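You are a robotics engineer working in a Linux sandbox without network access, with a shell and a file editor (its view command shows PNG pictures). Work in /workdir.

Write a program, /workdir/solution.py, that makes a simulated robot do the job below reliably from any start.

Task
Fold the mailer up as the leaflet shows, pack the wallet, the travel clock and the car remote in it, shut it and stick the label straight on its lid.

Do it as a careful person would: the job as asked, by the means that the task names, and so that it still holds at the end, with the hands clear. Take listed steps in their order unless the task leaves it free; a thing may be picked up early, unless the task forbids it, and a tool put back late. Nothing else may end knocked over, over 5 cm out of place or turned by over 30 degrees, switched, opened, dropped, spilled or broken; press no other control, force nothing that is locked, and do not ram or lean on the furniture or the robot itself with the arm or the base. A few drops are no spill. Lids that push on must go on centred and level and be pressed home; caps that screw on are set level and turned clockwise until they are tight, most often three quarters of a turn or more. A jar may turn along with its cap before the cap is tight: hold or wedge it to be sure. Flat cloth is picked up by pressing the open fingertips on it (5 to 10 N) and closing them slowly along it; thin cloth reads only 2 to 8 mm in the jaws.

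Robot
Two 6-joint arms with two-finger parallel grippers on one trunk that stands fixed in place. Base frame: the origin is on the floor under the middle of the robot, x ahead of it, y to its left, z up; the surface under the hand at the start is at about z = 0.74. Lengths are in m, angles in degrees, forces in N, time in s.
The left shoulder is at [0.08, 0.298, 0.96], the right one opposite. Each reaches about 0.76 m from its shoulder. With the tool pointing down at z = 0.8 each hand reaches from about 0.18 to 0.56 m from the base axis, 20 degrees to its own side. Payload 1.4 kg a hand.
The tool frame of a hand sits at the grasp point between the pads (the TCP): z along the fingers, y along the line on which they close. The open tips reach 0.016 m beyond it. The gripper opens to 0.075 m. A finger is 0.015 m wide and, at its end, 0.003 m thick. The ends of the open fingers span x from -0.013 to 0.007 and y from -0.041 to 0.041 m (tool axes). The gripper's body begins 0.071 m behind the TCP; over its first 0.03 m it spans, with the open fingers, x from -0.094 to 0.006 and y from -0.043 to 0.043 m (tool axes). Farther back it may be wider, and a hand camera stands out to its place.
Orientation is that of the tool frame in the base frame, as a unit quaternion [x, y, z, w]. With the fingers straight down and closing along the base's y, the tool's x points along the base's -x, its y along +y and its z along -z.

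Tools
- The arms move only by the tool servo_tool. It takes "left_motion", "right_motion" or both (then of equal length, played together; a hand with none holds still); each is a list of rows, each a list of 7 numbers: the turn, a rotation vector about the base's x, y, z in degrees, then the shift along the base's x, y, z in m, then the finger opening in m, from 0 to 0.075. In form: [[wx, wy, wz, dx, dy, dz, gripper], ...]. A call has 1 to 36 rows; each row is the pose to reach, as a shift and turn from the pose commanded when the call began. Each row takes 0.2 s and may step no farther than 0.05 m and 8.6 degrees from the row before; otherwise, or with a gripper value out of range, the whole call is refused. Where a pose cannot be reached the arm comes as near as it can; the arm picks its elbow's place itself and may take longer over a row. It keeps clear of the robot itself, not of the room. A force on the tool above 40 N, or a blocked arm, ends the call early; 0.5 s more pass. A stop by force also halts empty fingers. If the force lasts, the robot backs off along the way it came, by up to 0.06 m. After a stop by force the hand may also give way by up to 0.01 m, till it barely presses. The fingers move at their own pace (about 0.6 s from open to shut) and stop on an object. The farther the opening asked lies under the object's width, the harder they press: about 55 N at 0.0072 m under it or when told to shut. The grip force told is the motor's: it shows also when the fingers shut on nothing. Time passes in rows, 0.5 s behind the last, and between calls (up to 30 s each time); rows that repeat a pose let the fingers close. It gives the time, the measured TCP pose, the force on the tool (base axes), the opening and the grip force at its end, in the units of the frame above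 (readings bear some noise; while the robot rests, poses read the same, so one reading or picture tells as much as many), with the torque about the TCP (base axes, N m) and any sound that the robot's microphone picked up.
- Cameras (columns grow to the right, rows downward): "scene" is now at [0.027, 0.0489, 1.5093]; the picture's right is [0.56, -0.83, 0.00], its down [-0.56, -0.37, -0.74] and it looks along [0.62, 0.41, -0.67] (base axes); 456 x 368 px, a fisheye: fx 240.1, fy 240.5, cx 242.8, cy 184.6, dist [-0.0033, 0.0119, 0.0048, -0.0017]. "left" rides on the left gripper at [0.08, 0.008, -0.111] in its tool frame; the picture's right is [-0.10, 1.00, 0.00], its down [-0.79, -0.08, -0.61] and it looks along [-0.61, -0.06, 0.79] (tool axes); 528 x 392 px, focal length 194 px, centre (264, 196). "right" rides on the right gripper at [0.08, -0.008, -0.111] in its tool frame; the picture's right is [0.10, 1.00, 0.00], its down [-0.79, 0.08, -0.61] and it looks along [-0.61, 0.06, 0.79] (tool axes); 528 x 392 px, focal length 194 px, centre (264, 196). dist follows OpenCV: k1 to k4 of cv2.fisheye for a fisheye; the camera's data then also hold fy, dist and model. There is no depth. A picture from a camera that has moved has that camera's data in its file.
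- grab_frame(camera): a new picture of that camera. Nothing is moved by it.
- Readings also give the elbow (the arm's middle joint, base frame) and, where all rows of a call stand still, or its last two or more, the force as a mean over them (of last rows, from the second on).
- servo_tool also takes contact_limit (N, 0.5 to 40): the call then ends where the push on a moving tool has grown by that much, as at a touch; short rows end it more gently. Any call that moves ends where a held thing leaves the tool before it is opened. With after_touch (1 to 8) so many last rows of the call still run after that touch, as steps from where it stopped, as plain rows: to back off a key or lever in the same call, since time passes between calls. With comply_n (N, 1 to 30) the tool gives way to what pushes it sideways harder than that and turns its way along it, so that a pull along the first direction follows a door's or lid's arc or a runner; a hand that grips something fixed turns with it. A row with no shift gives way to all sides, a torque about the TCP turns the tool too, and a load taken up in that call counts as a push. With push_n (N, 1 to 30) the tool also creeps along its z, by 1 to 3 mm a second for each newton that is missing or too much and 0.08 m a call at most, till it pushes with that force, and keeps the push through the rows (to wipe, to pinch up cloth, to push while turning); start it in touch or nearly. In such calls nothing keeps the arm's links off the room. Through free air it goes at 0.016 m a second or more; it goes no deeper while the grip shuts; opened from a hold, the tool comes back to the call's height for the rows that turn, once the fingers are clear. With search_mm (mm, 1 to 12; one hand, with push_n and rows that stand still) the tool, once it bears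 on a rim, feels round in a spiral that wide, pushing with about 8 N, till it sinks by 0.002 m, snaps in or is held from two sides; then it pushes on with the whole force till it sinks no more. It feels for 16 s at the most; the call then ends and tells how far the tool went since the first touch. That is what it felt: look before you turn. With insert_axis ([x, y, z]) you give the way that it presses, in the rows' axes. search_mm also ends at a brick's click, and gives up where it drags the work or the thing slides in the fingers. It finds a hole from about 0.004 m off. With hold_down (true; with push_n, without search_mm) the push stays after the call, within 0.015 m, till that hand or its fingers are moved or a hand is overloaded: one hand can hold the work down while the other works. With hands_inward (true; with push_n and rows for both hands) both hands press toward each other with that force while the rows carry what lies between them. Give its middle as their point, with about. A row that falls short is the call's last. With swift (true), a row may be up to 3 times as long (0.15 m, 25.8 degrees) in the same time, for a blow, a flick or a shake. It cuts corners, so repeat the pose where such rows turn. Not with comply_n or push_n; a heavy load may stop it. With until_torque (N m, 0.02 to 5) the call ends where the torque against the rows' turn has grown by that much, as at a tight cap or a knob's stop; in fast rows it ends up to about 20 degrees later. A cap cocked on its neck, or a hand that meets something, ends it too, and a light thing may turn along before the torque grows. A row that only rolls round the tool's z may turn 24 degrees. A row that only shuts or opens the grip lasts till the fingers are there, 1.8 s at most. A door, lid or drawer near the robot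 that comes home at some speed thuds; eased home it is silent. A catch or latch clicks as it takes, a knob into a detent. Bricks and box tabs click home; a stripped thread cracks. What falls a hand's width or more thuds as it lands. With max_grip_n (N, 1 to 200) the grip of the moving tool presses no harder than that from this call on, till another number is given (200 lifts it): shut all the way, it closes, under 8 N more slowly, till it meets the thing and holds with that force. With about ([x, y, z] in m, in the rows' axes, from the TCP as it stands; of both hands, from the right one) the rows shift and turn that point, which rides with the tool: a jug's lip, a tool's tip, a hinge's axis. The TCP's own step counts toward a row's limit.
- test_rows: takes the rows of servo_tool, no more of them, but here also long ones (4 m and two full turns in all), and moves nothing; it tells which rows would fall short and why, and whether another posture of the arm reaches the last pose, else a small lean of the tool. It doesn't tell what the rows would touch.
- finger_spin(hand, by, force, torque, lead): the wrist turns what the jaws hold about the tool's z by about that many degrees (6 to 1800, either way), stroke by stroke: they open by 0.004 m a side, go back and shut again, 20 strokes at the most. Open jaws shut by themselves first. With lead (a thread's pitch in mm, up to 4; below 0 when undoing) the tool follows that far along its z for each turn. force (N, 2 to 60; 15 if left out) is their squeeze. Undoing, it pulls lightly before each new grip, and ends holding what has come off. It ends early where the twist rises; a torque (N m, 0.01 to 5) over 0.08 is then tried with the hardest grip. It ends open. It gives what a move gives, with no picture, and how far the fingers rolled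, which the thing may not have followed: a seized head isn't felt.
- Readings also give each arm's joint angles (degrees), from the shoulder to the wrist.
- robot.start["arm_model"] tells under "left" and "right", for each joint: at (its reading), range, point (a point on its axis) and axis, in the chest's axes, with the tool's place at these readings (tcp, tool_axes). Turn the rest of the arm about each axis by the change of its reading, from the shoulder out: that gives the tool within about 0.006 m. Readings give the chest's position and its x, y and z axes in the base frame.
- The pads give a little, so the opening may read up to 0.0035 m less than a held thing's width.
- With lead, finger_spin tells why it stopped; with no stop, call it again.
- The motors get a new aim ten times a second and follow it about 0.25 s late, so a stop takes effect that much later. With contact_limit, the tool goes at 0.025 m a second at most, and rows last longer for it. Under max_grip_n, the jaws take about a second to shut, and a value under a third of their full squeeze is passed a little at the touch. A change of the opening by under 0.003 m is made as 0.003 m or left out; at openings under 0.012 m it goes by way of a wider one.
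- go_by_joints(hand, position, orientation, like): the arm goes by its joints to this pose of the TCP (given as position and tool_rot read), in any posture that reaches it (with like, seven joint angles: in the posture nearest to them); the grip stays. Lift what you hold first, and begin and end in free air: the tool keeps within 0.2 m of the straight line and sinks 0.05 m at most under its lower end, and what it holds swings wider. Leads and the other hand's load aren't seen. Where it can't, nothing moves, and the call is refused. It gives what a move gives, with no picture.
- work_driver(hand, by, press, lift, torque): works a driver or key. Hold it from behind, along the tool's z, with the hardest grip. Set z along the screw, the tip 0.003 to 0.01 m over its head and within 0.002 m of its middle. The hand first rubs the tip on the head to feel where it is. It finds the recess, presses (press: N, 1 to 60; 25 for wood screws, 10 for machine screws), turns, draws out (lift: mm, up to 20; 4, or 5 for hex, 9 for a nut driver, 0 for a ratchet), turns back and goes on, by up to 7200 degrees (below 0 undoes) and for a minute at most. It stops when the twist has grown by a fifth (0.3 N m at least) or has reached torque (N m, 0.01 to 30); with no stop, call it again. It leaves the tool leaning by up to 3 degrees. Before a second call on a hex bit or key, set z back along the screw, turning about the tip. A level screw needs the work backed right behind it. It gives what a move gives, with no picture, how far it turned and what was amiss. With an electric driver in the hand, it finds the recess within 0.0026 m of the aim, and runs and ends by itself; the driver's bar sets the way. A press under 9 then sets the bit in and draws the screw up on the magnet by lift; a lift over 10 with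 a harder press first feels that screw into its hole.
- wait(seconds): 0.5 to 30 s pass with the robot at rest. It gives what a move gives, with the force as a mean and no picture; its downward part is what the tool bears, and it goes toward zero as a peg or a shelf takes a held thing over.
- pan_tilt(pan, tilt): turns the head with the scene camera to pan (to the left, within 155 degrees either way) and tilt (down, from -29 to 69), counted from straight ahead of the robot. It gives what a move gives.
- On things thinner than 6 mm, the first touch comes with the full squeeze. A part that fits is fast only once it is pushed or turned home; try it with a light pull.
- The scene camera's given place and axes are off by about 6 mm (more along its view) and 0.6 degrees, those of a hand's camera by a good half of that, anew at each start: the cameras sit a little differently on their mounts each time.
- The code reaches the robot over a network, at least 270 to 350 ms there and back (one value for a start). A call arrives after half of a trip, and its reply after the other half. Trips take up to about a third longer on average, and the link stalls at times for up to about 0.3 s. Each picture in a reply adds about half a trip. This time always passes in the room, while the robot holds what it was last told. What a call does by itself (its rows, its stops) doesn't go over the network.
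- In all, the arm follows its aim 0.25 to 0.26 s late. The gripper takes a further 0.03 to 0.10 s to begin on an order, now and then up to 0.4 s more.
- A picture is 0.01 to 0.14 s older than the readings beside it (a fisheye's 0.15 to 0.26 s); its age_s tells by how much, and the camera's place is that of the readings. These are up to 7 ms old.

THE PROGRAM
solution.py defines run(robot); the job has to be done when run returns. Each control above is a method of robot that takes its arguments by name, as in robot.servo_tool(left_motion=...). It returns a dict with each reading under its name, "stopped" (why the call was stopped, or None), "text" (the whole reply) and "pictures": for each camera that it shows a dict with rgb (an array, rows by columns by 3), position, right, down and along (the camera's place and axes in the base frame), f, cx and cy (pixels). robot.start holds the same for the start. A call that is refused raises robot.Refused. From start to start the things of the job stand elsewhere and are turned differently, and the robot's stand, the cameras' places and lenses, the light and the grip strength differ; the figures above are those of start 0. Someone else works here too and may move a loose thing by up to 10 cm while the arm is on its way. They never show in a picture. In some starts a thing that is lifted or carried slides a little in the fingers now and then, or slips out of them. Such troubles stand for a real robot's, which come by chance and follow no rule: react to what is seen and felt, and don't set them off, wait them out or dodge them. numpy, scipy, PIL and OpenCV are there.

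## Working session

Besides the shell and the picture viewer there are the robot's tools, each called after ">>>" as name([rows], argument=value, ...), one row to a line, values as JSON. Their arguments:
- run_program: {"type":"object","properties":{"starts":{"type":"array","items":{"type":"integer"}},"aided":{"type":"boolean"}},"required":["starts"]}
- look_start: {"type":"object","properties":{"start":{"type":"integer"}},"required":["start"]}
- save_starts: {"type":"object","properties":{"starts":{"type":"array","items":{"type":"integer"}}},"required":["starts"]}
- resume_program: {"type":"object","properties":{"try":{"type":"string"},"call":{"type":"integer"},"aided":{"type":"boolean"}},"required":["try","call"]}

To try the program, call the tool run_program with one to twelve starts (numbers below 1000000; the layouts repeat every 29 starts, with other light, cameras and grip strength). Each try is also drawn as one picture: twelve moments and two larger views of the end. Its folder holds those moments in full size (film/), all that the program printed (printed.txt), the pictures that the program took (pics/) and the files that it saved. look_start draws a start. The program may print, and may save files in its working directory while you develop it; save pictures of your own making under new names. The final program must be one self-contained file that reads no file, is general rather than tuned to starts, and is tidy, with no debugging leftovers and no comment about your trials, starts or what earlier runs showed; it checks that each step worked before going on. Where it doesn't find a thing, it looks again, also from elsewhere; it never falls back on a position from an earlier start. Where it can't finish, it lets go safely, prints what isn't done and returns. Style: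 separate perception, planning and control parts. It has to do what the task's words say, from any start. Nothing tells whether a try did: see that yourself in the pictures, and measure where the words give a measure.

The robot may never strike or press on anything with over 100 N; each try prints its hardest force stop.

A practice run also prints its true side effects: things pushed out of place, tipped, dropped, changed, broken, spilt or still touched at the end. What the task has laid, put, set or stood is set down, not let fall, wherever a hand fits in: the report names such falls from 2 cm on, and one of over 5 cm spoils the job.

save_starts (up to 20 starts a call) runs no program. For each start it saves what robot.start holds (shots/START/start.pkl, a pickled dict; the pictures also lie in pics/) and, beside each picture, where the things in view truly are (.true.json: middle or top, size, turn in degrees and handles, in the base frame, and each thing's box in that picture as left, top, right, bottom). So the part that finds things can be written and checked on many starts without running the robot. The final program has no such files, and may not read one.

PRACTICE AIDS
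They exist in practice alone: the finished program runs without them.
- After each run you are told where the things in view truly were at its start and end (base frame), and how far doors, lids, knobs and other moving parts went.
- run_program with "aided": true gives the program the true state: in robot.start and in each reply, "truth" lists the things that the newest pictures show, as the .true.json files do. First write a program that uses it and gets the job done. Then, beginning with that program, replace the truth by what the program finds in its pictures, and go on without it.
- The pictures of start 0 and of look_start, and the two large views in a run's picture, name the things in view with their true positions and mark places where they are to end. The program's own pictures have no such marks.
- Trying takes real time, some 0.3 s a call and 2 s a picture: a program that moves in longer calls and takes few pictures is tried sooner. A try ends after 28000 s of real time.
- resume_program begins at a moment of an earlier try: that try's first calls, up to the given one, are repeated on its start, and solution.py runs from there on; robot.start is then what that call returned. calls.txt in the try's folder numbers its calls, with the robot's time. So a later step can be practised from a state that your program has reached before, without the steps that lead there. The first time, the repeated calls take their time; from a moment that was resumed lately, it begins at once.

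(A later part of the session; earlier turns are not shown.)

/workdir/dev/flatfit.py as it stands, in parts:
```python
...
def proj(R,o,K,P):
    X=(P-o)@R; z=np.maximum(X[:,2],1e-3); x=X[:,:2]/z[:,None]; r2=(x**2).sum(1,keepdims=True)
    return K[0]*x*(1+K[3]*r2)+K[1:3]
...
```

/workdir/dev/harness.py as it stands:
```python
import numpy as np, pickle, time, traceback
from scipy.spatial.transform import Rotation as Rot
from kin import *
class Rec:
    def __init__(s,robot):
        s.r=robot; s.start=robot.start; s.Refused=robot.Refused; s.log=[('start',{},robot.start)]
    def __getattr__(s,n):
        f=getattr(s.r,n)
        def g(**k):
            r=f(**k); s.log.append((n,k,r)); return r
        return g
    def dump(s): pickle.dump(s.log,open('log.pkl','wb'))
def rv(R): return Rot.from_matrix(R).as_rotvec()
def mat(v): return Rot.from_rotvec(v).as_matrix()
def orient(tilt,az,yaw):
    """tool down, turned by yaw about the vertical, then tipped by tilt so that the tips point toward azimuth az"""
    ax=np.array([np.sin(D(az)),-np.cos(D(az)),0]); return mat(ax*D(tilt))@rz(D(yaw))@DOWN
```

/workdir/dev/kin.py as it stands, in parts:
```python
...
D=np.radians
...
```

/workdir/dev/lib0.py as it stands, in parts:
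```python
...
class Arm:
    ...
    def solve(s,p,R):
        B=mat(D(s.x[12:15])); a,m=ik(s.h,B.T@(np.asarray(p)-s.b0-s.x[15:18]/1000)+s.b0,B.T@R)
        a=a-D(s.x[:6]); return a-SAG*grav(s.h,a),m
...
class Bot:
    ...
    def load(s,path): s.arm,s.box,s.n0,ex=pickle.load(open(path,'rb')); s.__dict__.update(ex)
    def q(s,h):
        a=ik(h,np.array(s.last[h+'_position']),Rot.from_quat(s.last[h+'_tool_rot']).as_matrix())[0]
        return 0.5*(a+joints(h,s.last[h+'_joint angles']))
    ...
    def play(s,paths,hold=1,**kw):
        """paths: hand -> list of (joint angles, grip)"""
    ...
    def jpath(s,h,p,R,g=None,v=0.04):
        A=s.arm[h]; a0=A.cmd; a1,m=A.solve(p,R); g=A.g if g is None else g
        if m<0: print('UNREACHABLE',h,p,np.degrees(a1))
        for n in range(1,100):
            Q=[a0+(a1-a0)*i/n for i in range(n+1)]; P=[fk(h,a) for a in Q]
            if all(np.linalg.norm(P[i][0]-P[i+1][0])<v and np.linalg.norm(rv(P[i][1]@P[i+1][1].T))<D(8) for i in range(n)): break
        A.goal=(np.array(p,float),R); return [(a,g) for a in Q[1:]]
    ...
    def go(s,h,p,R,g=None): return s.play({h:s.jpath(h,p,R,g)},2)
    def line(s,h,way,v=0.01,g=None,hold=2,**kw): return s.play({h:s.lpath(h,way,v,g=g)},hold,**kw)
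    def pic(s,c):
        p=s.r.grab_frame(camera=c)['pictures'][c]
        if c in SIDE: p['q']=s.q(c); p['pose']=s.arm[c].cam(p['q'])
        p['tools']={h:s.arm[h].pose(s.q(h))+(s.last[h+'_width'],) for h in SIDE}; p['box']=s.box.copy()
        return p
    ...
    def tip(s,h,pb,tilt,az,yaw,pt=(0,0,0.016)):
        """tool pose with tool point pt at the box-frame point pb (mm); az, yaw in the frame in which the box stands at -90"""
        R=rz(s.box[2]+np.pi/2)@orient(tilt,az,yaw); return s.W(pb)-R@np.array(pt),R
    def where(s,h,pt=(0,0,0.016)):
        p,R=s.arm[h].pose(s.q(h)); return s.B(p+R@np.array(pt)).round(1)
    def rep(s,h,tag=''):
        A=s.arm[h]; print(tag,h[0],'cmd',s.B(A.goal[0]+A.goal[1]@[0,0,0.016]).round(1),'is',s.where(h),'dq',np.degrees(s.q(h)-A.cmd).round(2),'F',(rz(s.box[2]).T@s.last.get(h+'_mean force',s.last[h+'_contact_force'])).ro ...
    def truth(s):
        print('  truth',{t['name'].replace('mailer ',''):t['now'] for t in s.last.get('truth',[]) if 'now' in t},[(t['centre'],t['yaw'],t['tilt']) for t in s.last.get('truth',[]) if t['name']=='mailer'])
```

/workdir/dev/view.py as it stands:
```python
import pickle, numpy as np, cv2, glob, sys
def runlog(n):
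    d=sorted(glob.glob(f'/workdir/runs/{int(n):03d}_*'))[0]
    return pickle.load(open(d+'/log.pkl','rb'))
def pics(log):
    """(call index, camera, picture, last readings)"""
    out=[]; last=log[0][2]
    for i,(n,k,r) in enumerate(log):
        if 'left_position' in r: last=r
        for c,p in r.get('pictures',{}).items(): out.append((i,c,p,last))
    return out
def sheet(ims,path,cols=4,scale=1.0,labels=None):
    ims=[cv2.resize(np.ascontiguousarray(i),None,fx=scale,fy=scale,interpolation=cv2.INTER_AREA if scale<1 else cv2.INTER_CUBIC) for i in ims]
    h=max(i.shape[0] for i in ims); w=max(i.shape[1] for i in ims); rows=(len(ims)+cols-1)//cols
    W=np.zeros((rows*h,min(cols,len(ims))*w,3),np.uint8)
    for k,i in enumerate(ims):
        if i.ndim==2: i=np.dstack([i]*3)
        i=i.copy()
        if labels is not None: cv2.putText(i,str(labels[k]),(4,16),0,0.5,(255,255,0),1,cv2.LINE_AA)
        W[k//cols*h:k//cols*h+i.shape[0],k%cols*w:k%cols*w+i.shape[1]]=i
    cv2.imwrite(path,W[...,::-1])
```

>>> run_program(starts=[11], aided=true)

```text
start 11: the program ran to its end; ended at 88 s after 41 calls; force stops 0; side effects: none; picture: runs/005_start11/film.png
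truly, at the start (base frame, m): mailer middle [0.388, 0.004, 0.741], turned -81.0 degrees; wallet middle [0.401, 0.49, 0.748], turned 153.0 degrees; mailer inside top [0.392, 0.005, 0.743], turned -81.0 degrees; travel clock middle [0.325, 0.33, 0.748], turned 50.0 degrees; car remote middle [0.535, -0.195, 0.748], turned 34.0 degrees; label middle [0.376, -0.354, 0.815], turned -106.0 degrees; mailer left inner wall middle [0.355, 0.213, 0.741], turned to -0.0 degrees (shut 90.0, open 0.0); mailer left wall top middle [0.361, 0.175, 0.741], turned to -0.0 degrees (shut 90.0, open 0.0); mailer left outer wall middle [0.367, 0.137, 0.741], turned to -0.0 degrees (shut 90.0, open 0.0); label feeder middle [0.422, -0.367, 0.777], turned -106.0 degrees; mailer left back ear middle [0.451, 0.133, 0.741], turned to 0.0 degrees (shut 90.0, open 0.0); mailer left front ear middle [0.288, 0.107, 0.741], turned to -0.0 degrees (shut 90.0, open 0.0); mailer left lid wing middle [0.534, 0.142, 0.741], turned to 0.0 degrees (shut 90.0, open 0.0); mailer back wall middle [0.471, 0.018, 0.741], turned to -0.0 degrees (shut 90.0, open 0.0); mailer front wall middle [0.305, -0.009, 0.741], turned to 0.0 degrees (shut 90.0, open 0.0); mailer lid middle [0.553, 0.031, 0.741], turned to -0.0 degrees (shut 90.0, open 0.0)
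truly, at the end (base frame, m): mailer middle [0.388, 0.004, 0.741], turned -81.0 degrees; wallet middle [0.401, 0.49, 0.748], turned 153.0 degrees; mailer inside top [0.392, 0.005, 0.743], turned -81.0 degrees; travel clock middle [0.325, 0.33, 0.748], turned 50.0 degrees; car remote middle [0.535, -0.195, 0.748], turned 34.0 degrees; label middle [0.376, -0.354, 0.815], turned -106.0 degrees; mailer right outer wall middle [0.409, -0.128, 0.741], turned to -0.0 degrees (shut 90.0, open 0.0); mailer right wall top middle [0.415, -0.166, 0.741], turned to -0.0 degrees (shut 90.0, open 0.0); mailer right front ear middle [0.324, -0.124, 0.741], turned to -0.0 degrees (shut 90.0, open 0.0); mailer right inner wall middle [0.421, -0.204, 0.741], turned to -0.0 degrees (shut 90.0, open 0.0); mailer right back ear middle [0.488, -0.098, 0.741], turned to 0.0 degrees (shut 90.0, open 0.0); mailer front wall middle [0.305, -0.009, 0.741], turned to 0.0 degrees (shut 90.0, open 0.0); mailer back wall middle [0.471, 0.018, 0.741], turned to -0.0 degrees (shut 90.0, open 0.0); mailer left outer wall middle [0.367, 0.137, 0.741], turned to -0.0 degrees (shut 90.0, open 0.0); mailer left wall top middle [0.361, 0.175, 0.741], turned to -0.0 degrees (shut 90.0, open 0.0); mailer left front ear middle [0.288, 0.107, 0.741], turned to -0.0 degrees (shut 90.0, open 0.0)
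truly, parts that move: mailer left inner wall turns from 90 (shut) to 0 (open) degrees: -0 at the start, -0 to -0 on the way, -0 at the end; mailer left wall top turns from 90 (shut) to 0 (open) degrees: -0 at the start, -0 to -0 on the way, -0 at the end; mailer left outer wall turns from 90 (shut) to 0 (open) degrees: -0 at the start, -0 to -0 on the way, -0 at the end; mailer left back ear turns from 90 (shut) to 0 (open) degrees: 0 at the start, 0 to 0 on the way, 0 at the end; mailer left front ear turns from 90 (shut) to 0 (open) degrees: -0 at the start, -0 to -0 on the way, -0 at the end; mailer left lid wing turns from 90 (shut) to 0 (open) degrees: 0 at the start, 0 to 0 on the way, 0 at the end; mailer back wall turns from 90 (shut) to 0 (open) degrees: -0 at the start, -0 to -0 on the way, -0 at the end; mailer front wall turns from 90 (shut) to 0 (open) degrees: 0 at the start, 0 to 0 on the way, 0 at the end
skip left 0 0 0
skip left 30 60 -90
skip left 10 180 -45
skip left 40 -120 -70
skip right 0 0 0
skip right 30 60 -90
skip right 10 180 -45
skip right 40 -120 -70
cal 8 0.5435431564896162 [-0.045  0.043 -1.877]
[ 0.171  0.203 -0.466 -0.382  0.317 -1.31  -0.193  0.108 -0.026 -7.318  1.024  3.935  0.023 -0.887  0.087 -3.911 -0.953 -1.755]
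[-0.135 -0.037  0.419  1.232 -1.206  3.511 -0.016  0.111 -0.001 -2.767  2.491  3.809  0.179 -0.72  -0.069  8.372 -3.338 -0.617]
CHECKPOINT cal 25
```

```bash
cd /workdir; python3 - <<'EOF'
import sys; sys.path.insert(0,'dev')
from view import *; from lib0 import *
log=runlog(5); print(log[1][2]['text'])
P=pics(log)[-8:]
ims=[]
for i,c,p,rd in P:
    im=cv2.resize(cv2.LUT(p['rgb'],(255*(np.arange(256)/255)**0.6).astype(np.uint8)),None,fx=2,fy=2,interpolation=cv2.INTER_CUBIC)
    R,o=p['pose']
    for h,(t,T,w) in p['tools'].items():
        pts=np.array([[0,s*w/2,z] for s in(1,-1) for z in (0.016,0)]+[[-0.044,0,-0.071],[-0.044,0,-0.101],[0.08,0,-0.111]])
        for u in ff.proj(R,o,K,pts@T.T+t): cv2.circle(im,tuple(int(v) for v in np.clip((u+.5)*2,-999,9999)),2,(255,0,0),-1)
    ims.append(im[0:560,150:900])
sheet(ims,'v/a.png',3,0.9)
EOF
```

```text
time_s: 1.4
left_position: [0.2509, 0.4507, 0.9995]
left_tool_rot: [-0.258, 0.966, 0.002, 0.0]
left_contact_force: [-3.0, -1.4, -2.8]
left_ft_torque: [-0.02, -0.05, -0.06]
left_width: 0.075
left_gripper_force: 0.1
left_joint angles: [-36.9, 3.3, 0.0, 96.8, 79.9, 90.2, -7.0]
left_elbow: [0.0879, 0.3211, 1.2241]
right_position: [0.276, -0.442, 0.9545]
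right_tool_rot: [0.0, 1.0, -0.004, -0.004]
right_contact_force: [-0.8, 1.2, 0.3]
right_ft_torque: [-0.01, 0.0, 0.03]
right_width: 0.075
right_gripper_force: 0.1
right_joint angles: [-28.3, 5.7, 0.0, 104.6, 69.9, 90.6, -28.3]
right_elbow: [0.101, -0.3219, 1.2229]
chest position: [-0.0001, 0.0002, 0.96]
chest axes: [[1.0, 0.0001, 0.0], [-0.0001, 1.0, 0.0], [0.0, 0.0, 1.0]]
head pan, tilt: [-4.3, 58.5]
```

View /workdir/v/a.png

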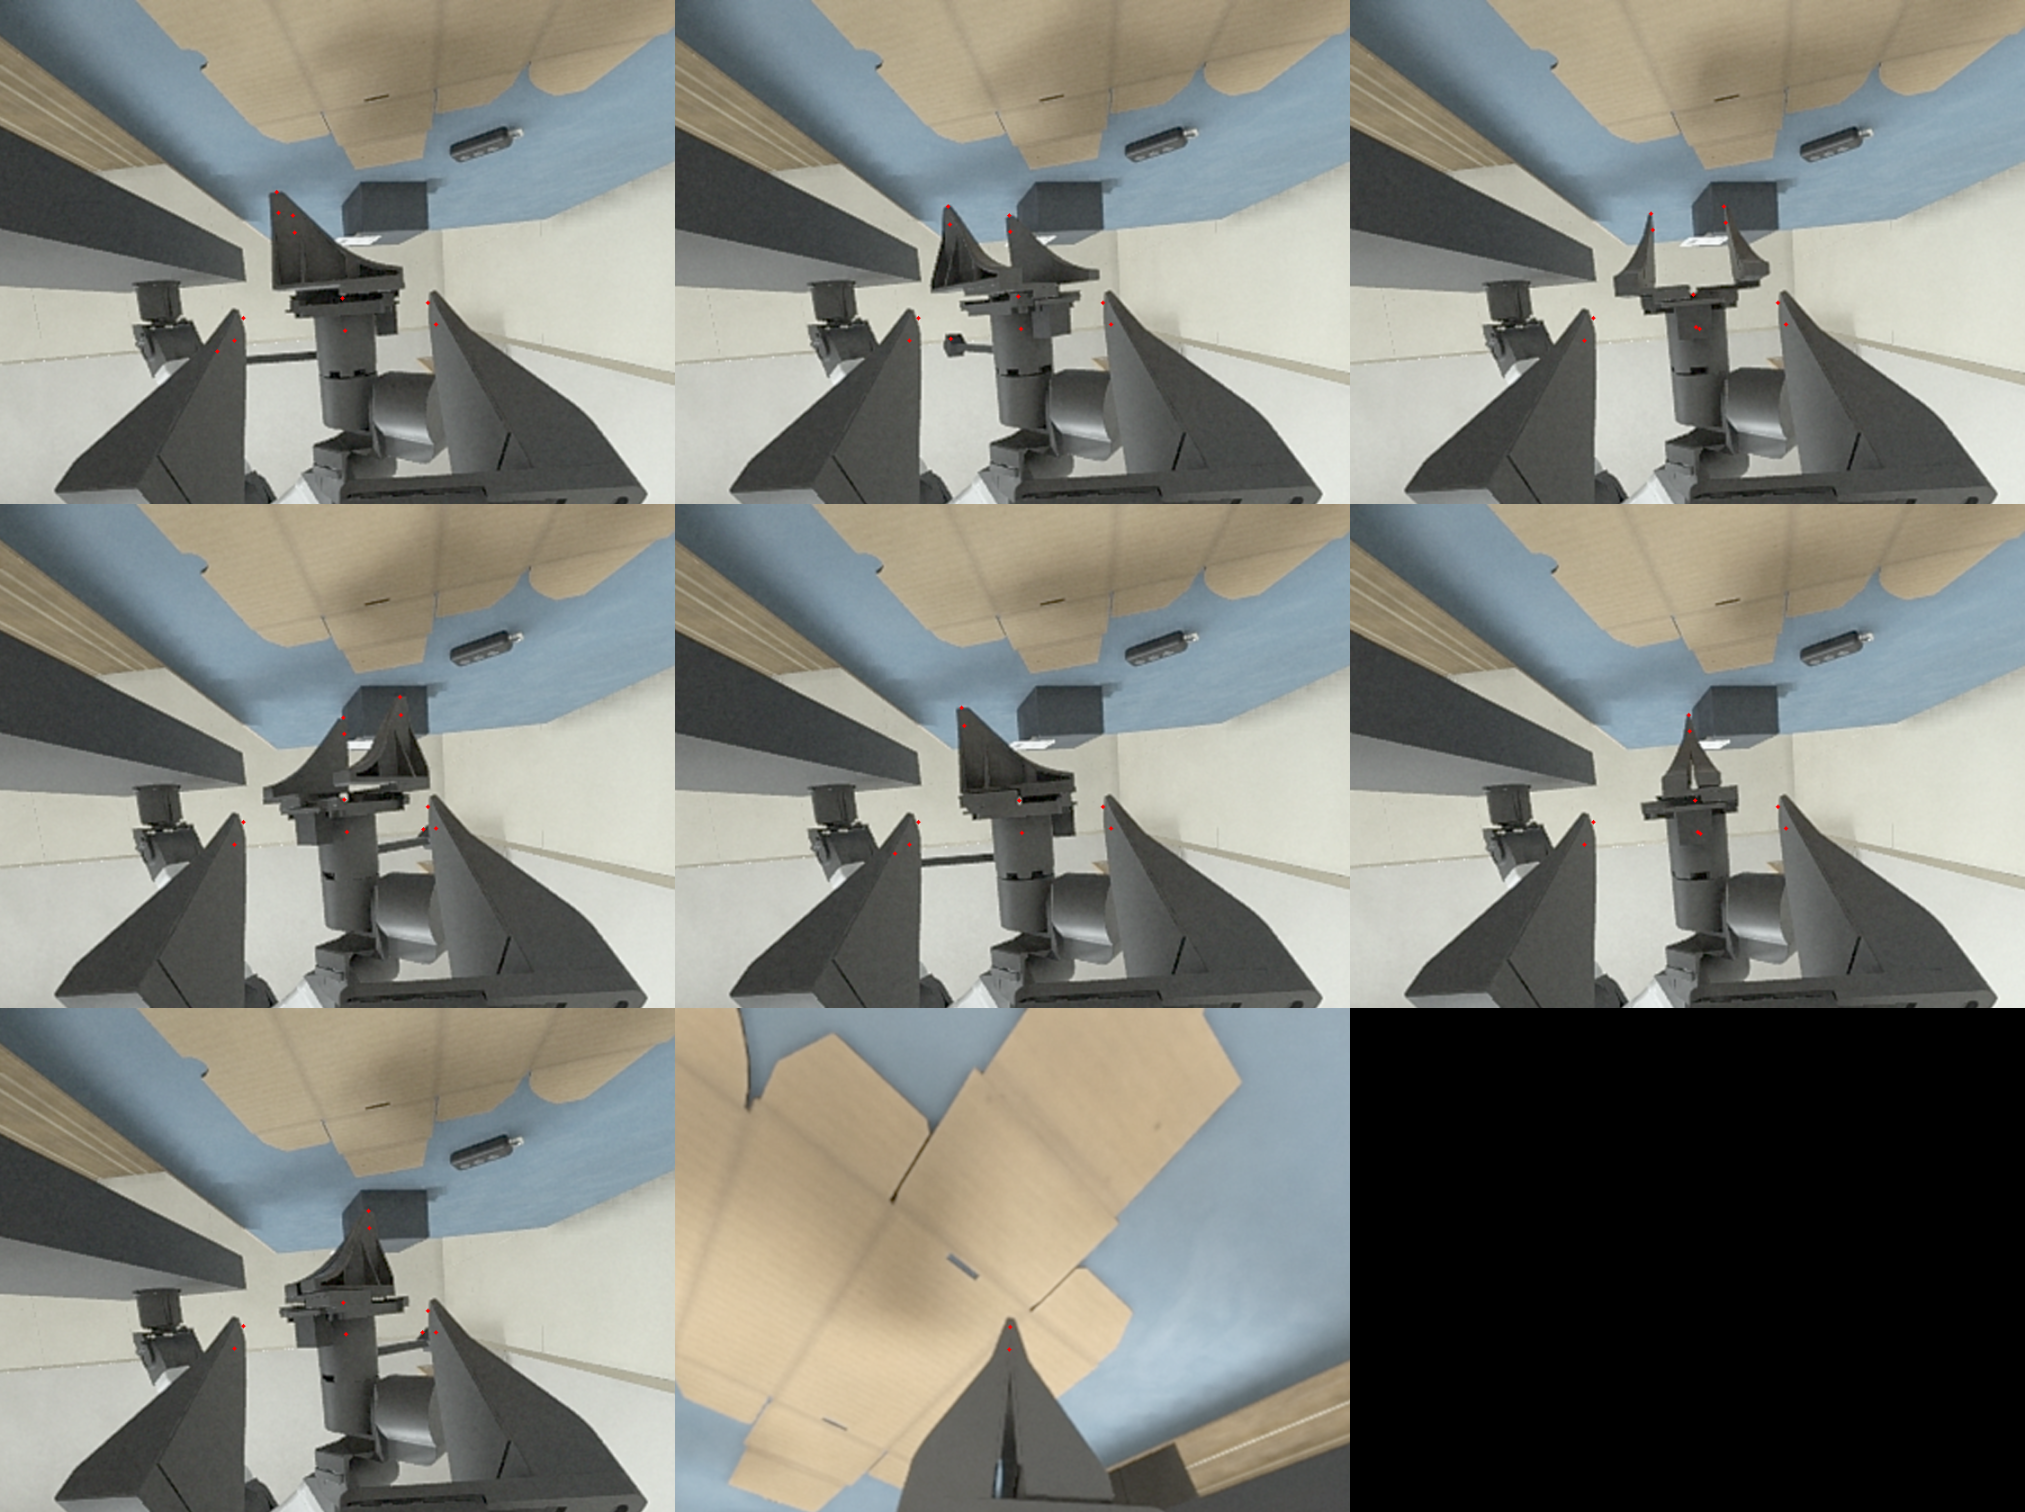

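```bash
cd /workdir; cat > solution.py <<'EOF'
import sys; sys.path.insert(0,'/workdir/dev')
from lib0 import *
def run(robot):
    b=Bot(robot); b.load('/workdir/runs/005_start11/cal.pkl'); h='right'
    try:
        for tilt,az,yaw,g in [(0,0,40,0),(30,90,0,0),(50,90,0,0),(65,90,0,0),(75,90,0,0),(30,90,90,0),(48,90,90,0),(30,-30,90+60,0),(40,90,0,0.075),(60,90,0,0.075)]:
            p,R=b.tip(h,[0,0,40],tilt,az,yaw); m=b.arm[h].solve(p,R)[1]; print(tilt,az,yaw,g,'margin',round(m,2))
            if m<0: continue
            pt=(0,0,0.016)
            if g: pt=(0,0.04*-np.sign(R[2,1]),0.016)
            b.go(h,*b.tip(h,[0,0,70],tilt,az,yaw,pt),g)
            for z in (25,15,8,3,-2,-8,-16):
                b.line(h,[b.tip(h,[0,0,z],tilt,az,yaw,pt)],0.005); w=b.where(h,pt); print('  ',z,w,np.degrees(b.q(h)-b.arm[h].cmd).round(2),b.last[h+'_mean force'],b.last[h+'_ft_torque'])
                if w[2]-z>14: break
            b.line(h,[b.tip(h,[0,0,70],tilt,az,yaw,pt)])
    finally: b.r.dump()
EOF
```

```text
(no output)
```

>>> resume_program(try="005_start11", call=25, aided=true)

```text
start 11: the program ran to its end; ended at 238 s after 84 calls; force stops 0; side effects: none; picture: runs/006_start11/film.png
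truly, at the start (base frame, m): mailer middle [0.388, 0.004, 0.741], turned -81.0 degrees; wallet middle [0.401, 0.49, 0.748], turned 153.0 degrees; mailer inside top [0.392, 0.005, 0.743], turned -81.0 degrees; travel clock middle [0.325, 0.33, 0.748], turned 50.0 degrees; car remote middle [0.535, -0.195, 0.748], turned 34.0 degrees; label middle [0.376, -0.354, 0.815], turned -106.0 degrees; mailer left inner wall middle [0.355, 0.213, 0.741], turned to -0.0 degrees (shut 90.0, open 0.0); mailer left wall top middle [0.361, 0.175, 0.741], turned to -0.0 degrees (shut 90.0, open 0.0); mailer left outer wall middle [0.367, 0.137, 0.741], turned to -0.0 degrees (shut 90.0, open 0.0); label feeder middle [0.422, -0.367, 0.777], turned -106.0 degrees; mailer left back ear middle [0.451, 0.133, 0.741], turned to 0.0 degrees (shut 90.0, open 0.0); mailer left front ear middle [0.288, 0.107, 0.741], turned to -0.0 degrees (shut 90.0, open 0.0); mailer left lid wing middle [0.534, 0.142, 0.741], turned to 0.0 degrees (shut 90.0, open 0.0); mailer back wall middle [0.471, 0.018, 0.741], turned to -0.0 degrees (shut 90.0, open 0.0); mailer front wall middle [0.305, -0.009, 0.741], turned to 0.0 degrees (shut 90.0, open 0.0); mailer lid middle [0.553, 0.031, 0.741], turned to -0.0 degrees (shut 90.0, open 0.0)
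truly, at the end (base frame, m): mailer middle [0.394, 0.013, 0.742], turned -81.0 degrees; wallet middle [0.401, 0.49, 0.748], turned 153.0 degrees; mailer inside top [0.398, 0.013, 0.743], turned -81.0 degrees; travel clock middle [0.325, 0.33, 0.748], turned 50.0 degrees; car remote middle [0.535, -0.195, 0.748], turned 34.0 degrees; label middle [0.376, -0.354, 0.815], turned -106.0 degrees; mailer front wall middle [0.31, 0.0, 0.742], turned to 0.0 degrees (shut 90.0, open 0.0); mailer back wall middle [0.477, 0.026, 0.742], turned to -0.0 degrees (shut 90.0, open 0.0); mailer right outer wall middle [0.414, -0.12, 0.742], turned to 0.0 degrees (shut 90.0, open 0.0); mailer right front ear middle [0.329, -0.115, 0.742], turned to 0.0 degrees (shut 90.0, open 0.0); mailer left outer wall middle [0.373, 0.145, 0.742], turned to 0.0 degrees (shut 90.0, open 0.0); mailer left front ear middle [0.294, 0.115, 0.742], turned to 0.0 degrees (shut 90.0, open 0.0); mailer right back ear middle [0.493, -0.09, 0.742], turned to 0.0 degrees (shut 90.0, open 0.0); mailer left back ear middle [0.458, 0.141, 0.742], turned to 0.0 degrees (shut 90.0, open 0.0); mailer right wall top middle [0.42, -0.158, 0.742], turned to 0.0 degrees (shut 90.0, open 0.0); mailer lid middle [0.559, 0.038, 0.741], turned to 0.0 degrees (shut 90.0, open 0.0)
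truly, parts that move: mailer left inner wall turns from 90 (shut) to 0 (open) degrees: -0 at the start, -0 to -0 on the way, -0 at the end; mailer left wall top turns from 90 (shut) to 0 (open) degrees: -0 at the start, -0 to -0 on the way, -0 at the end; mailer left outer wall turns from 90 (shut) to 0 (open) degrees: -0 at the start, -0 to -0 on the way, 0 at the end; mailer left back ear turns from 90 (shut) to 0 (open) degrees: 0 at the start, 0 to 0 on the way, 0 at the end; mailer left front ear turns from 90 (shut) to 0 (open) degrees: -0 at the start, -0 to -0 on the way, 0 at the end; mailer left lid wing turns from 90 (shut) to 0 (open) degrees: 0 at the start, 0 to 0 on the way, 0 at the end; mailer back wall turns from 90 (shut) to 0 (open) degrees: -0 at the start, -0 to -0 on the way, -0 at the end; mailer front wall turns from 90 (shut) to 0 (open) degrees: 0 at the start, 0 to 0 on the way, 0 at the end

   8 [ 1.   0.8 10.5] [-0.13 -0.32 -0.36  1.    0.04 -0.43] [-1.32, -0.41, 1.99] [-0.01, 0.02, -0.02]
   3 [0.2 2.5 7.9] [-0.13 -0.59 -0.41  0.85  0.04 -0.39] [-0.69, -0.48, 1.52] [-0.01, -0.02, 0.01]
   -2 [-1.9  6.1  7.5] [-0.14 -1.02 -0.55  0.43 -0.25 -0.46] [-1.18, -0.35, 2.7] [-0.01, 0.03, -0.04]
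   -8 [-5.6  9.   7.1] [-0.13 -1.48 -0.57 -0.28 -1.08 -0.48] [-1.35, -0.75, 4.21] [-0.02, -0.01, -0.04]
30 -30 150 0 margin 0.32
   25 [ 0.5  0.8 28.1] [-0.21 -0.58  0.11  0.23 -0.24 -0.27] [-1.11, -2.19, 1.56] [-0.02, 0.0, 0.03]
   15 [ 0.   0.7 18.7] [-0.17 -0.78  0.31  0.05 -0.28 -0.32] [-0.38, -0.03, 1.07] [0.0, 0.03, 0.0]
   8 [ 0.2  1.4 11.9] [-0.26 -0.79  0.34 -0.12 -0.24 -0.37] [-0.31, -0.11, 1.17] [0.02, 0.03, -0.01]
   3 [0.4 0.5 6.9] [-0.17 -0.86  0.47 -0.02 -0.21 -0.37] [-0.1, -0.18, 1.48] [0.0, 0.07, -0.02]
   -2 [0.6 1.7 6.9] [-0.17 -1.39  0.33  0.61  0.23 -0.27] [-1.78, -2.68, 3.77] [-0.02, 0.09, -0.01]
   -8 [0.2 4.5 6.7] [-0.18 -1.88  0.17  0.81  1.06 -0.29] [-1.44, -1.78, 4.0] [-0.05, 0.02, -0.04]
40 90 0 0.075 margin 0.88
   25 [ 0.2  1.8 29.6] [-0.01 -0.42 -0.6   0.96  0.18 -0.46] [-0.57, -0.09, 1.08] [-0.04, 0.0, 0.0]
   15 [ 0.3  1.7 18.5] [-0.01 -0.31 -0.51  0.78  0.19 -0.4 ] [-0.13, 0.27, 0.9] [-0.03, 0.02, 0.01]
   8 [ 1.4  0.5 10.7] [-0.1  -0.27 -0.4   1.01  0.14 -0.5 ] [-0.92, -0.56, 0.98] [-0.04, -0.01, -0.04]
   3 [0.9 1.6 6.5] [-0.07 -0.37 -0.42  0.83  0.21 -0.38] [-0.43, -0.26, 1.46] [-0.02, 0.0, -0.01]
   -2 [1.2 1.  2.8] [-0.09 -0.64 -0.25  0.99  0.21 -0.4 ] [-2.2, -1.13, 1.98] [-0.03, -0.01, 0.04]
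   -8 [0.2 1.4 2.3] [-0.22 -1.17 -0.49  1.68 -0.44 -0.42] [-2.37, -1.79, 4.17] [-0.14, -0.06, -0.02]
   -16 [-2.1  1.7  2.2] [-0.2  -1.97 -0.81  2.6  -1.    0.09] [-2.68, -2.73, 6.14] [-0.19, 0.01, -0.04]
60 90 0 0.075 margin 0.53
   25 [ 0.4  1.6 28.4] [-0.07 -0.42 -0.36  0.81  0.1  -0.28] [-1.67, -0.86, 1.38] [-0.04, 0.03, -0.02]
   15 [ 1.   0.3 18.2] [-0.1  -0.45 -0.29  1.16  0.11 -0.27] [-2.47, -0.69, 1.36] [-0.04, 0.03, 0.03]
   8 [ 0.7  1.2 11.9] [-0.08 -0.6  -0.19  0.88  0.14 -0.39] [-0.81, -0.06, 1.22] [-0.01, 0.02, -0.01]
   3 [0.8 0.9 6.6] [-0.08 -0.63 -0.05  0.73  0.18 -0.31] [-1.36, -0.18, 0.87] [-0.02, -0.01, -0.04]
   -2 [0.7 0.6 3.1] [-0.08 -0.81 -0.12  1.16  0.05 -0.37] [-2.03, -0.49, 1.81] [-0.02, -0.03, -0.02]
   -8 [-0.8  1.3  2.7] [-0.18 -1.2  -0.25  1.29 -0.93 -0.05] [-2.4, -1.02, 4.23] [-0.07, -0.01, -0.05]
   -16 [-3.2  1.8  1.7] [-0.27 -1.63 -0.43  1.39 -2.32  0.29] [-3.04, -2.29, 5.91] [-0.1, 0.01, -0.01]
```

```bash
cd /workdir; cat $(ls -d runs/* | tail -1)/printed.txt
```

```text
0 0 40 0 margin 0.42
   25 [-1.   0.  28.5] [-0.01 -0.54  0.15  0.06 -0.26 -0.04] [-1.75, -1.47, 0.85] [-0.01, -0.01, 0.01]
   15 [-1.1  1.3 19. ] [-0.07 -0.51 -0.07  0.08 -0.22 -0.05] [-2.02, -2.01, 1.11] [0.01, 0.02, -0.03]
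   8 [-1.1  0.5 10.7] [-0.03 -0.32 -0.07  0.11 -0.26 -0.06] [-1.99, -1.5, 0.48] [0.0, 0.02, 0.02]
   3 [-1.   0.1  6. ] [-0.   -0.37 -0.04  0.2  -0.22  0.02] [-0.32, -0.51, 0.61] [-0.01, 0.05, -0.02]
   -2 [-1.1  0.8  3.1] [-0.04 -0.64 -0.03  0.29 -0.24 -0.07] [-1.41, -0.96, 2.1] [-0.02, -0.01, -0.03]
   -8 [-1.3  0.6  2.7] [-0.01 -1.31 -0.09  0.96 -0.22  0.  ] [0.03, 0.49, 3.97] [0.0, 0.05, 0.02]
   -16 [-1.7  1.   2.5] [-0.   -2.14 -0.37  1.96 -0.22  0.02] [-2.7, -2.36, 7.11] [-0.01, 0.07, 0.02]
30 90 0 0 margin 0.97
   25 [ 0.1  0.4 27.1] [ 0.03 -0.2  -0.28  0.51  0.09 -0.31] [-1.0, -0.44, 1.01] [0.02, 0.01, -0.01]
   15 [ 0.3 -0.2 17.9] [ 0.03 -0.47  0.02  0.42  0.09 -0.3 ] [-0.85, -0.32, 1.65] [0.0, 0.0, -0.01]
   8 [ 0.4 -0.4  9.2] [ 0.03 -0.15 -0.14  0.45  0.09 -0.33] [-0.76, -0.63, 1.04] [0.0, -0.01, -0.04]
   3 [ 0.1 -0.1  5. ] [ 0.06 -0.24 -0.19  0.52  0.12 -0.29] [-2.13, -0.88, 1.16] [-0.02, -0.01, -0.01]
   -2 [-0.2 -0.1  3.8] [-0.05 -0.64 -0.28  1.04 -0.28 -0.28] [-1.89, -1.25, 2.67] [-0.05, -0.03, 0.02]
   -8 [-0.7 -0.4  3. ] [-0.06 -1.27 -0.37  1.82 -0.52 -0.28] [-2.09, -2.21, 4.72] [-0.06, 0.0, 0.04]
   -16 [-2.4  0.   2.9] [-0.17 -2.16 -0.41  2.52 -1.36 -0.23] [-2.81, -3.21, 6.44] [-0.07, 0.02, 0.01]
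50 90 0 0 margin 0.7
   25 [ 0.8 -0.6 26.3] [ 0.03 -0.4   0.1   0.48  0.36 -0.27] [-2.31, -0.66, 1.6] [-0.01, 0.02, 0.01]
   15 [ 0.8 -0.7 16.9] [ 0.03 -0.59  0.32  0.33  0.36 -0.25] [-1.4, -0.83, 1.39] [-0.04, 0.01, 0.02]
   8 [ 0.7 -1.2  9. ] [ 0.06 -0.47  0.35  0.28  0.37 -0.23] [-1.78, -0.47, 1.14] [0.01, -0.03, 0.01]
   3 [ 0.6 -0.4  5.1] [ 0.04 -0.56  0.17  0.51  0.37 -0.25] [-1.73, -0.73, 1.46] [-0.02, 0.03, -0.01]
   -2 [-0.9  1.4  3.8] [ 0.07 -0.82 -0.13  0.66  0.02  0.01] [-2.28, -1.04, 2.15] [0.01, 0.03, -0.03]
   -8 [-2.8  1.6  3.4] [ 0.07 -1.3  -0.1   0.73 -0.92  0.02] [-2.15, -0.94, 3.5] [0.03, -0.01, 0.0]
   -16 [-5.5  2.4  2.9] [ 0.04 -1.83 -0.27  1.   -2.23  0.32] [-1.71, -1.62, 5.93] [0.05, 0.05, 0.0]
65 90 0 0 margin 0.45
   25 [-0.4 -0.9 26.6] [ 0.12 -0.49  0.42 -0.06  0.26  0.25] [-2.14, -0.48, 1.78] [-0.03, 0.01, -0.01]
   15 [-0.5 -0.4 17.7] [ 0.11 -0.67  0.4   0.07  0.27  0.18] [-0.43, -0.81, 1.05] [-0.03, 0.01, -0.01]
   8 [ 0.  -0.2 10.4] [ 0.04 -0.6   0.3   0.31  0.29  0.11] [-1.79, -0.46, 0.98] [0.0, 0.04, -0.01]
   3 [-0.1  0.5  5.2] [ 0.05 -0.47  0.01  0.53  0.27 -0.08] [-1.25, -0.42, 1.66] [0.01, 0.02, -0.01]
   -2 [-0.5  1.2  4.3] [ 0.03 -0.99  0.05  0.82  0.05  0.29] [-1.18, -1.01, 3.0] [-0.25, -0.04, -0.04]
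   -8 [-1.3  1.   5.7] [-0.07 -1.55  0.04  1.27 -1.21  0.65] [-3.3, -1.66, 6.27] [-0.41, -0.09, -0.1]
   -16 [-2.4  1.3  6.7] [-0.1  -2.45  0.01  2.16 -2.2   1.32] [-3.8, -2.56, 9.54] [-0.6, -0.13, -0.17]
75 90 0 0 margin 0.28
   25 [ 0.7  1.2 27.1] [-0.11 -0.39 -0.16  0.83  0.06 -0.46] [-2.23, 0.01, 2.13] [-0.02, -0.01, -0.02]
   15 [ 0.4  0.7 21.4] [-0.1  -0.85 -0.07  1.12 -0.49 -0.25] [-2.59, -1.0, 3.6] [-0.17, -0.02, -0.06]
   8 [-0.5  1.1 22.6] [-0.09 -1.59 -0.01  1.13 -1.5   0.79] [-2.65, -2.03, 6.5] [-0.46, -0.05, -0.16]
30 90 90 0 margin 1.05
   25 [ 0.1  1.  29.9] [-0.09 -0.72  0.05  0.3  -0.05 -0.06] [0.18, -0.32, 1.14] [0.0, 0.0, 0.0]
   15 [ 0.6 -0.2 18.7] [-0.09 -0.69  0.29  0.19 -0.1  -0.08] [-0.63, -1.12, 1.21] [0.01, 0.01, 0.04]
   8 [ 0.3  0.5 12.6] [-0.09 -0.82  0.32  0.12 -0.05 -0.07] [0.02, -0.24, 0.83] [0.01, 0.05, 0.04]
   3 [-0.4  0.   6.5] [ 0.01 -0.59  0.18  0.12 -0.08  0.02] [-0.41, -0.99, 0.89] [0.03, -0.02, 0.03]
   -2 [-0.4  0.3  5.9] [-0.02 -1.21  0.12  0.71 -0.1   0.06] [-0.76, -1.06, 3.36] [-0.09, 0.02, 0.03]
   -8 [-0.4  0.6  5.7] [-0.04 -2.01 -0.03  1.61 -0.1   0.04] [-1.97, -1.68, 6.44] [-0.05, 0.02, -0.03]
   -16 [-1.   0.7  4.9] [-0.1  -2.98 -0.22  2.7  -0.37  0.28] [-3.68, -3.84, 9.62] [-0.14, 0.08, 0.03]
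48 90 90 0 margin 0.77
   25 [ 0.5  1.  27.7] [-0.09 -0.29 -0.41  0.89  0.03 -0.38] [-0.03, 0.35, 0.96] [-0.02, 0.01, 0.02]
   15 [ 0.6  1.2 18.1] [-0.11 -0.35 -0.42  0.98  0.02 -0.46] [-0.84, -0.43, 1.45] [-0.04, 0.02, -0.03]
   8 [ 1.   0.8 10.5] [-0.13 -0.32 -0.36  1.    0.04 -0.43] [-1.32, -0.41, 1.99] [-0.01, 0.02, -0.02]
   3 [0.2 2.5 7.9] [-0.13 -0.59 -0.41  0.85  0.04 -0.39] [-0.69, -0.48, 1.52] [-0.01, -0.02, 0.01]
   -2 [-1.9  6.1  7.5] [-0.14 -1.02 -0.55  0.43 -0.25 -0.46] [-1.18, -0.35, 2.7] [-0.01, 0.03, -0.04]
   -8 [-5.6  9.   7.1] [-0.13 -1.48 -0.57 -0.28 -1.08 -0.48] [-1.35, -0.75, 4.21] [-0.02, -0.01, -0.04]
30 -30 150 0 margin 0.32
   25 [ 0.5  0.8 28.1] [-0.21 -0.58  0.11  0.23 -0.24 -0.27] [-1.11, -2.19, 1.56] [-0.02, 0.0, 0.03]
   15 [ 0.   0.7 18.7] [-0.17 -0.78  0.31  0.05 -0.28 -0.32] [-0.38, -0.03, 1.07] [0.0, 0.03, 0.0]
   8 [ 0.2  1.4 11.9] [-0.26 -0.79  0.34 -0.12 -0.24 -0.37] [-0.31, -0.11, 1.17] [0.02, 0.03, -0.01]
   3 [0.4 0.5 6.9] [-0.17 -0.86  0.47 -0.02 -0.21 -0.37] [-0.1, -0.18, 1.48] [0.0, 0.07, -0.02]
   -2 [0.6 1.7 6.9] [-0.17 -1.39  0.33  0.61  0.23 -0.27] [-1.78, -2.68, 3.77] [-0.02, 0.09, -0.01]
   -8 [0.2 4.5 6.7] [-0.18 -1.88  0.17  0.81  1.06 -0.29] [-1.44, -1.78, 4.0] [-0.05, 0.02, -0.04]
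40 90 0 0.075 margin 0.88
   25 [ 0.2  1.8 29.6] [-0.01 -0.42 -0.6   0.96  0.18 -0.46] [-0.57, -0.09, 1.08] [-0.04, 0.0, 0.0]
   15 [ 0.3  1.7 18.5] [-0.01 -0.31 -0.51  0.78  0.19 -0.4 ] [-0.13, 0.27, 0.9] [-0.03, 0.02, 0.01]
   8 [ 1.4  0.5 10.7] [-0.1  -0.27 -0.4   1.01  0.14 -0.5 ] [-0.92, -0.56, 0.98] [-0.04, -0.01, -0.04]
   3 [0.9 1.6 6.5] [-0.07 -0.37 -0.42  0.83  0.21 -0.38] [-0.43, -0.26, 1.46] [-0.02, 0.0, -0.01]
   -2 [1.2 1.  2.8] [-0.09 -0.64 -0.25  0.99  0.21 -0.4 ] [-2.2, -1.13, 1.98] [-0.03, -0.01, 0.04]
   -8 [0.2 1.4 2.3] [-0.22 -1.17 -0.49  1.68 -0.44 -0.42] [-2.37, -1.79, 4.17] [-0.14, -0.06, -0.02]
   -16 [-2.1  1.7  2.2] [-0.2  -1.97 -0.81  2.6  -1.    0.09] [-2.68, -2.73, 6.14] [-0.19, 0.01, -0.04]
60 90 0 0.075 margin 0.53
   25 [ 0.4  1.6 28.4] [-0.07 -0.42 -0.36  0.81  0.1  -0.28] [-1.67, -0.86, 1.38] [-0.04, 0.03, -0.02]
   15 [ 1.   0.3 18.2] [-0.1  -0.45 -0.29  1.16  0.11 -0.27] [-2.47, -0.69, 1.36] [-0.04, 0.03, 0.03]
   8 [ 0.7  1.2 11.9] [-0.08 -0.6  -0.19  0.88  0.14 -0.39] [-0.81, -0.06, 1.22] [-0.01, 0.02, -0.01]
   3 [0.8 0.9 6.6] [-0.08 -0.63 -0.05  0.73  0.18 -0.31] [-1.36, -0.18, 0.87] [-0.02, -0.01, -0.04]
   -2 [0.7 0.6 3.1] [-0.08 -0.81 -0.12  1.16  0.05 -0.37] [-2.03, -0.49, 1.81] [-0.02, -0.03, -0.02]
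   -8 [-0.8  1.3  2.7] [-0.18 -1.2  -0.25  1.29 -0.93 -0.05] [-2.4, -1.02, 4.23] [-0.07, -0.01, -0.05]
   -16 [-3.2  1.8  1.7] [-0.27 -1.63 -0.43  1.39 -2.32  0.29] [-3.04, -2.29, 5.91] [-0.1, 0.01, -0.01]
```

```bash
cd /workdir; cat > solution.py <<'EOF'
import sys; sys.path.insert(0,'/workdir/dev')
from lib0 import *
def run(robot):
    b=Bot(robot); b.load('/workdir/runs/005_start11/cal.pkl'); h='right'; l='left'
    try:
        b.play({l:b.jpath(l,*b.tip(l,[-50,0,60],35,-90,0),0), h:b.jpath(h,*b.tip(h,[60,-140,90],40,0,90),0)},2)
        b.line(l,[b.tip(l,[-50,0,-20],35,-90,0)]); b.rep(l)
        T=lambda y,z,t=40: b.tip(h,[60,y,z],t,0,90)
        b.line(h,[T(-132,10),T(-132,-4)],0.008); b.rep(h); b.pic(h)
        b.line(h,[T(-114,-4)],0.004); b.rep(h); b.truth()
        def arc(a,r): return T(-49-r*np.cos(D(a)),1.5+r*np.sin(D(a)))
        b.line(h,[arc(a,65) for a in (0,5,10,15)],0.003); b.rep(h); b.pic(h); b.truth()
        b.line(h,[arc(a,65) for a in (20,25,30)],0.003); b.rep(h); b.pic(h); b.truth()
        for A in (45,70,90,110,130):
            b.line(h,[arc(a,55) for a in np.linspace(30,A,8)],0.006); b.rep(h); b.rep(l); b.pic(h); b.truth()
            b.line(h,[arc(a,55) for a in np.linspace(A,5,8)],0.006); b.rep(h); b.last=b.r.wait(seconds=1); b.truth()
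            if A in (90,130): b.last=b.r.wait(seconds=20); b.truth()
        b.pic('scene')
    finally: b.r.dump()
EOF
```

```text
(no output)
```

>>> resume_program(try="005_start11", call=25, aided=true)

```text
start 11: the program ran to its end; ended at 175 s after 32 calls; force stops 0; side effects: post box is still touched; picture: runs/007_start11/film.png
truly, at the start (base frame, m): mailer middle [0.388, 0.004, 0.741], turned -81.0 degrees; wallet middle [0.401, 0.49, 0.748], turned 153.0 degrees; mailer inside top [0.392, 0.005, 0.743], turned -81.0 degrees; travel clock middle [0.325, 0.33, 0.748], turned 50.0 degrees; car remote middle [0.535, -0.195, 0.748], turned 34.0 degrees; label middle [0.376, -0.354, 0.815], turned -106.0 degrees; mailer left inner wall middle [0.355, 0.213, 0.741], turned to -0.0 degrees (shut 90.0, open 0.0); mailer left wall top middle [0.361, 0.175, 0.741], turned to -0.0 degrees (shut 90.0, open 0.0); mailer left outer wall middle [0.367, 0.137, 0.741], turned to -0.0 degrees (shut 90.0, open 0.0); label feeder middle [0.422, -0.367, 0.777], turned -106.0 degrees; mailer left back ear middle [0.451, 0.133, 0.741], turned to 0.0 degrees (shut 90.0, open 0.0); mailer left front ear middle [0.288, 0.107, 0.741], turned to -0.0 degrees (shut 90.0, open 0.0); mailer left lid wing middle [0.534, 0.142, 0.741], turned to 0.0 degrees (shut 90.0, open 0.0); mailer back wall middle [0.471, 0.018, 0.741], turned to -0.0 degrees (shut 90.0, open 0.0); mailer front wall middle [0.305, -0.009, 0.741], turned to 0.0 degrees (shut 90.0, open 0.0); mailer lid middle [0.553, 0.031, 0.741], turned to -0.0 degrees (shut 90.0, open 0.0)
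truly, at the end (base frame, m): mailer middle [0.392, -0.004, 0.741], turned -81.0 degrees; wallet middle [0.401, 0.49, 0.748], turned 153.0 degrees; mailer inside top [0.396, -0.003, 0.743], turned -81.0 degrees; travel clock middle [0.325, 0.33, 0.748], turned 50.0 degrees; car remote middle [0.535, -0.195, 0.748], turned 34.0 degrees; mailer right front ear middle [0.328, -0.132, 0.742], turned to 0.0 degrees (shut 90.0, open 0.0); mailer left outer wall middle [0.371, 0.128, 0.741], turned to 0.0 degrees (shut 90.0, open 0.0); mailer front wall middle [0.308, -0.017, 0.742], turned to 0.0 degrees (shut 90.0, open 0.0); mailer left back ear middle [0.456, 0.124, 0.742], turned to 0.0 degrees (shut 90.0, open 0.0); mailer left front ear middle [0.292, 0.098, 0.742], turned to 0.0 degrees (shut 90.0, open 0.0); mailer back wall middle [0.475, 0.009, 0.741], turned to 0.0 degrees (shut 90.0, open 0.0); mailer left wall top middle [0.365, 0.167, 0.741], turned to -0.0 degrees (shut 90.0, open 0.0); mailer right outer wall middle [0.412, -0.136, 0.741], turned to -0.0 degrees (shut 90.0, open 0.0); mailer left inner wall middle [0.359, 0.204, 0.741], turned to 0.0 degrees (shut 90.0, open 0.0); mailer right wall top middle [0.418, -0.175, 0.741], turned to -0.0 degrees (shut 90.0, open 0.0); mailer left lid wing middle [0.539, 0.133, 0.742], turned to 0.0 degrees (shut 90.0, open 0.0)
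truly, parts that move: mailer left inner wall turns from 90 (shut) to 0 (open) degrees: -0 at the start, -0 to -0 on the way, 0 at the end; mailer left wall top turns from 90 (shut) to 0 (open) degrees: -0 at the start, -0 to -0 on the way, -0 at the end; mailer left outer wall turns from 90 (shut) to 0 (open) degrees: -0 at the start, -0 to -0 on the way, 0 at the end; mailer left back ear turns from 90 (shut) to 0 (open) degrees: 0 at the start, 0 to 0 on the way, 0 at the end; mailer left front ear turns from 90 (shut) to 0 (open) degrees: -0 at the start, -0 to -0 on the way, 0 at the end; mailer left lid wing turns from 90 (shut) to 0 (open) degrees: 0 at the start, 0 to 0 on the way, 0 at the end; mailer back wall turns from 90 (shut) to 0 (open) degrees: -0 at the start, -0 to -0 on the way, 0 at the end; mailer front wall turns from 90 (shut) to 0 (open) degrees: 0 at the start, 0 to 0 on the way, 0 at the end
eft front ear': 0.0, 'back wall': -0.0, 'left wall top': -0.0, 'right outer wall': 0.0, 'left inner wall': 0.0, 'right wall top': -0.0} [([0.391, -0.003, 0.741], -81.0, 0)]
  truth {'right front ear': 0.0, 'left outer wall': 0.0, 'front wall': 0.0, 'left back ear': 0.0, 'left front ear': 0.0, 'back wall': 0.0, 'left wall top': -0.0, 'right outer wall': -0.0, 'left inner wall': 0.0, 'right wall top': -0.0} [([0.392, -0.004, 0.741], -81.0, 0)]
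 r cmd [ 60.  -30.2  53.2] is [ 77.4 -19.7  81.6] dq [-3.59 -4.41 -4.56 11.19 -0.69  3.04] F [ 1.1 -1.6  0.6] w 0.0
 l cmd [-50.   0. -20.] is [-41.2   3.4   2.1] dq [ 0.47 -2.21 -0.35  0.61  3.56 -0.55] F [-3.1 -1.2  9.1] w 0.0
  truth {'left outer wall': 0.0, 'left back ear': 0.0, 'left front ear': 0.0, 'back wall': 0.0, 'front wall': 0.0, 'left wall top': -0.0, 'right front ear': 0.0, 'right outer wall': -0.0, 'right wall top': -0.0, 'left inner wall': 0.0} [([0.392, -0.004, 0.741], -81.0, 0)]
 r cmd [  60.  -103.8    6.3] is [ 75.9 -92.5  33.6] dq [-4.38 -6.85 -2.37 10.91 -1.38  2.16] F [0.8 0.2 1.2] w 0.0
  truth {'right front ear': 0.0, 'left outer wall': 0.0, 'front wall': 0.0, 'left back ear': 0.0, 'left front ear': 0.0, 'back wall': -0.0, 'left wall top': -0.0, 'right outer wall': -0.0, 'left inner wall': 0.0, 'right wall top': -0.0} [([0.392, -0.004, 0.741], -81.0, 0)]
 r cmd [ 60.  -13.6  43.6] is [77.  -2.6 72.4] dq [-3.46 -4.42 -4.43 10.92 -0.59  3.17] F [ 0.4 -1.5  1.3] w 0.0
 l cmd [-50.   0. -20.] is [-41.1   3.4   1.8] dq [ 0.46 -2.16 -0.35  0.56  3.56 -0.56] F [-3.3 -1.1  8.7] w 0.0
  truth {'left outer wall': 0.0, 'left back ear': 0.0, 'left front ear': 0.0, 'back wall': -0.0, 'front wall': 0.0, 'right outer wall': -0.0, 'left wall top': -0.0, 'right front ear': 0.0, 'right wall top': -0.0, 'right back ear': 0.0} [([0.392, -0.004, 0.741], -81.0, 0)]
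 r cmd [  60.  -103.8    6.3] is [ 76.1 -92.   34.7] dq [-4.48 -7.08 -2.33 10.96 -1.39  2.04] F [1.  0.3 1.4] w 0.0
  truth {'right front ear': 0.0, 'left outer wall': 0.0, 'front wall': 0.0, 'left back ear': 0.0, 'left front ear': 0.0, 'back wall': -0.0, 'left wall top': -0.0, 'right outer wall': -0.0, 'left inner wall': 0.0, 'right wall top': -0.0} [([0.392, -0.004, 0.741], -81.0, 0)]
  truth {'right front ear': 0.0, 'left outer wall': 0.0, 'front wall': 0.0, 'left back ear': 0.0, 'left front ear': 0.0, 'back wall': 0.0, 'left wall top': -0.0, 'right outer wall': -0.0, 'left inner wall': 0.0, 'right wall top': -0.0} [([0.392, -0.004, 0.741], -81.0, 0)]
```

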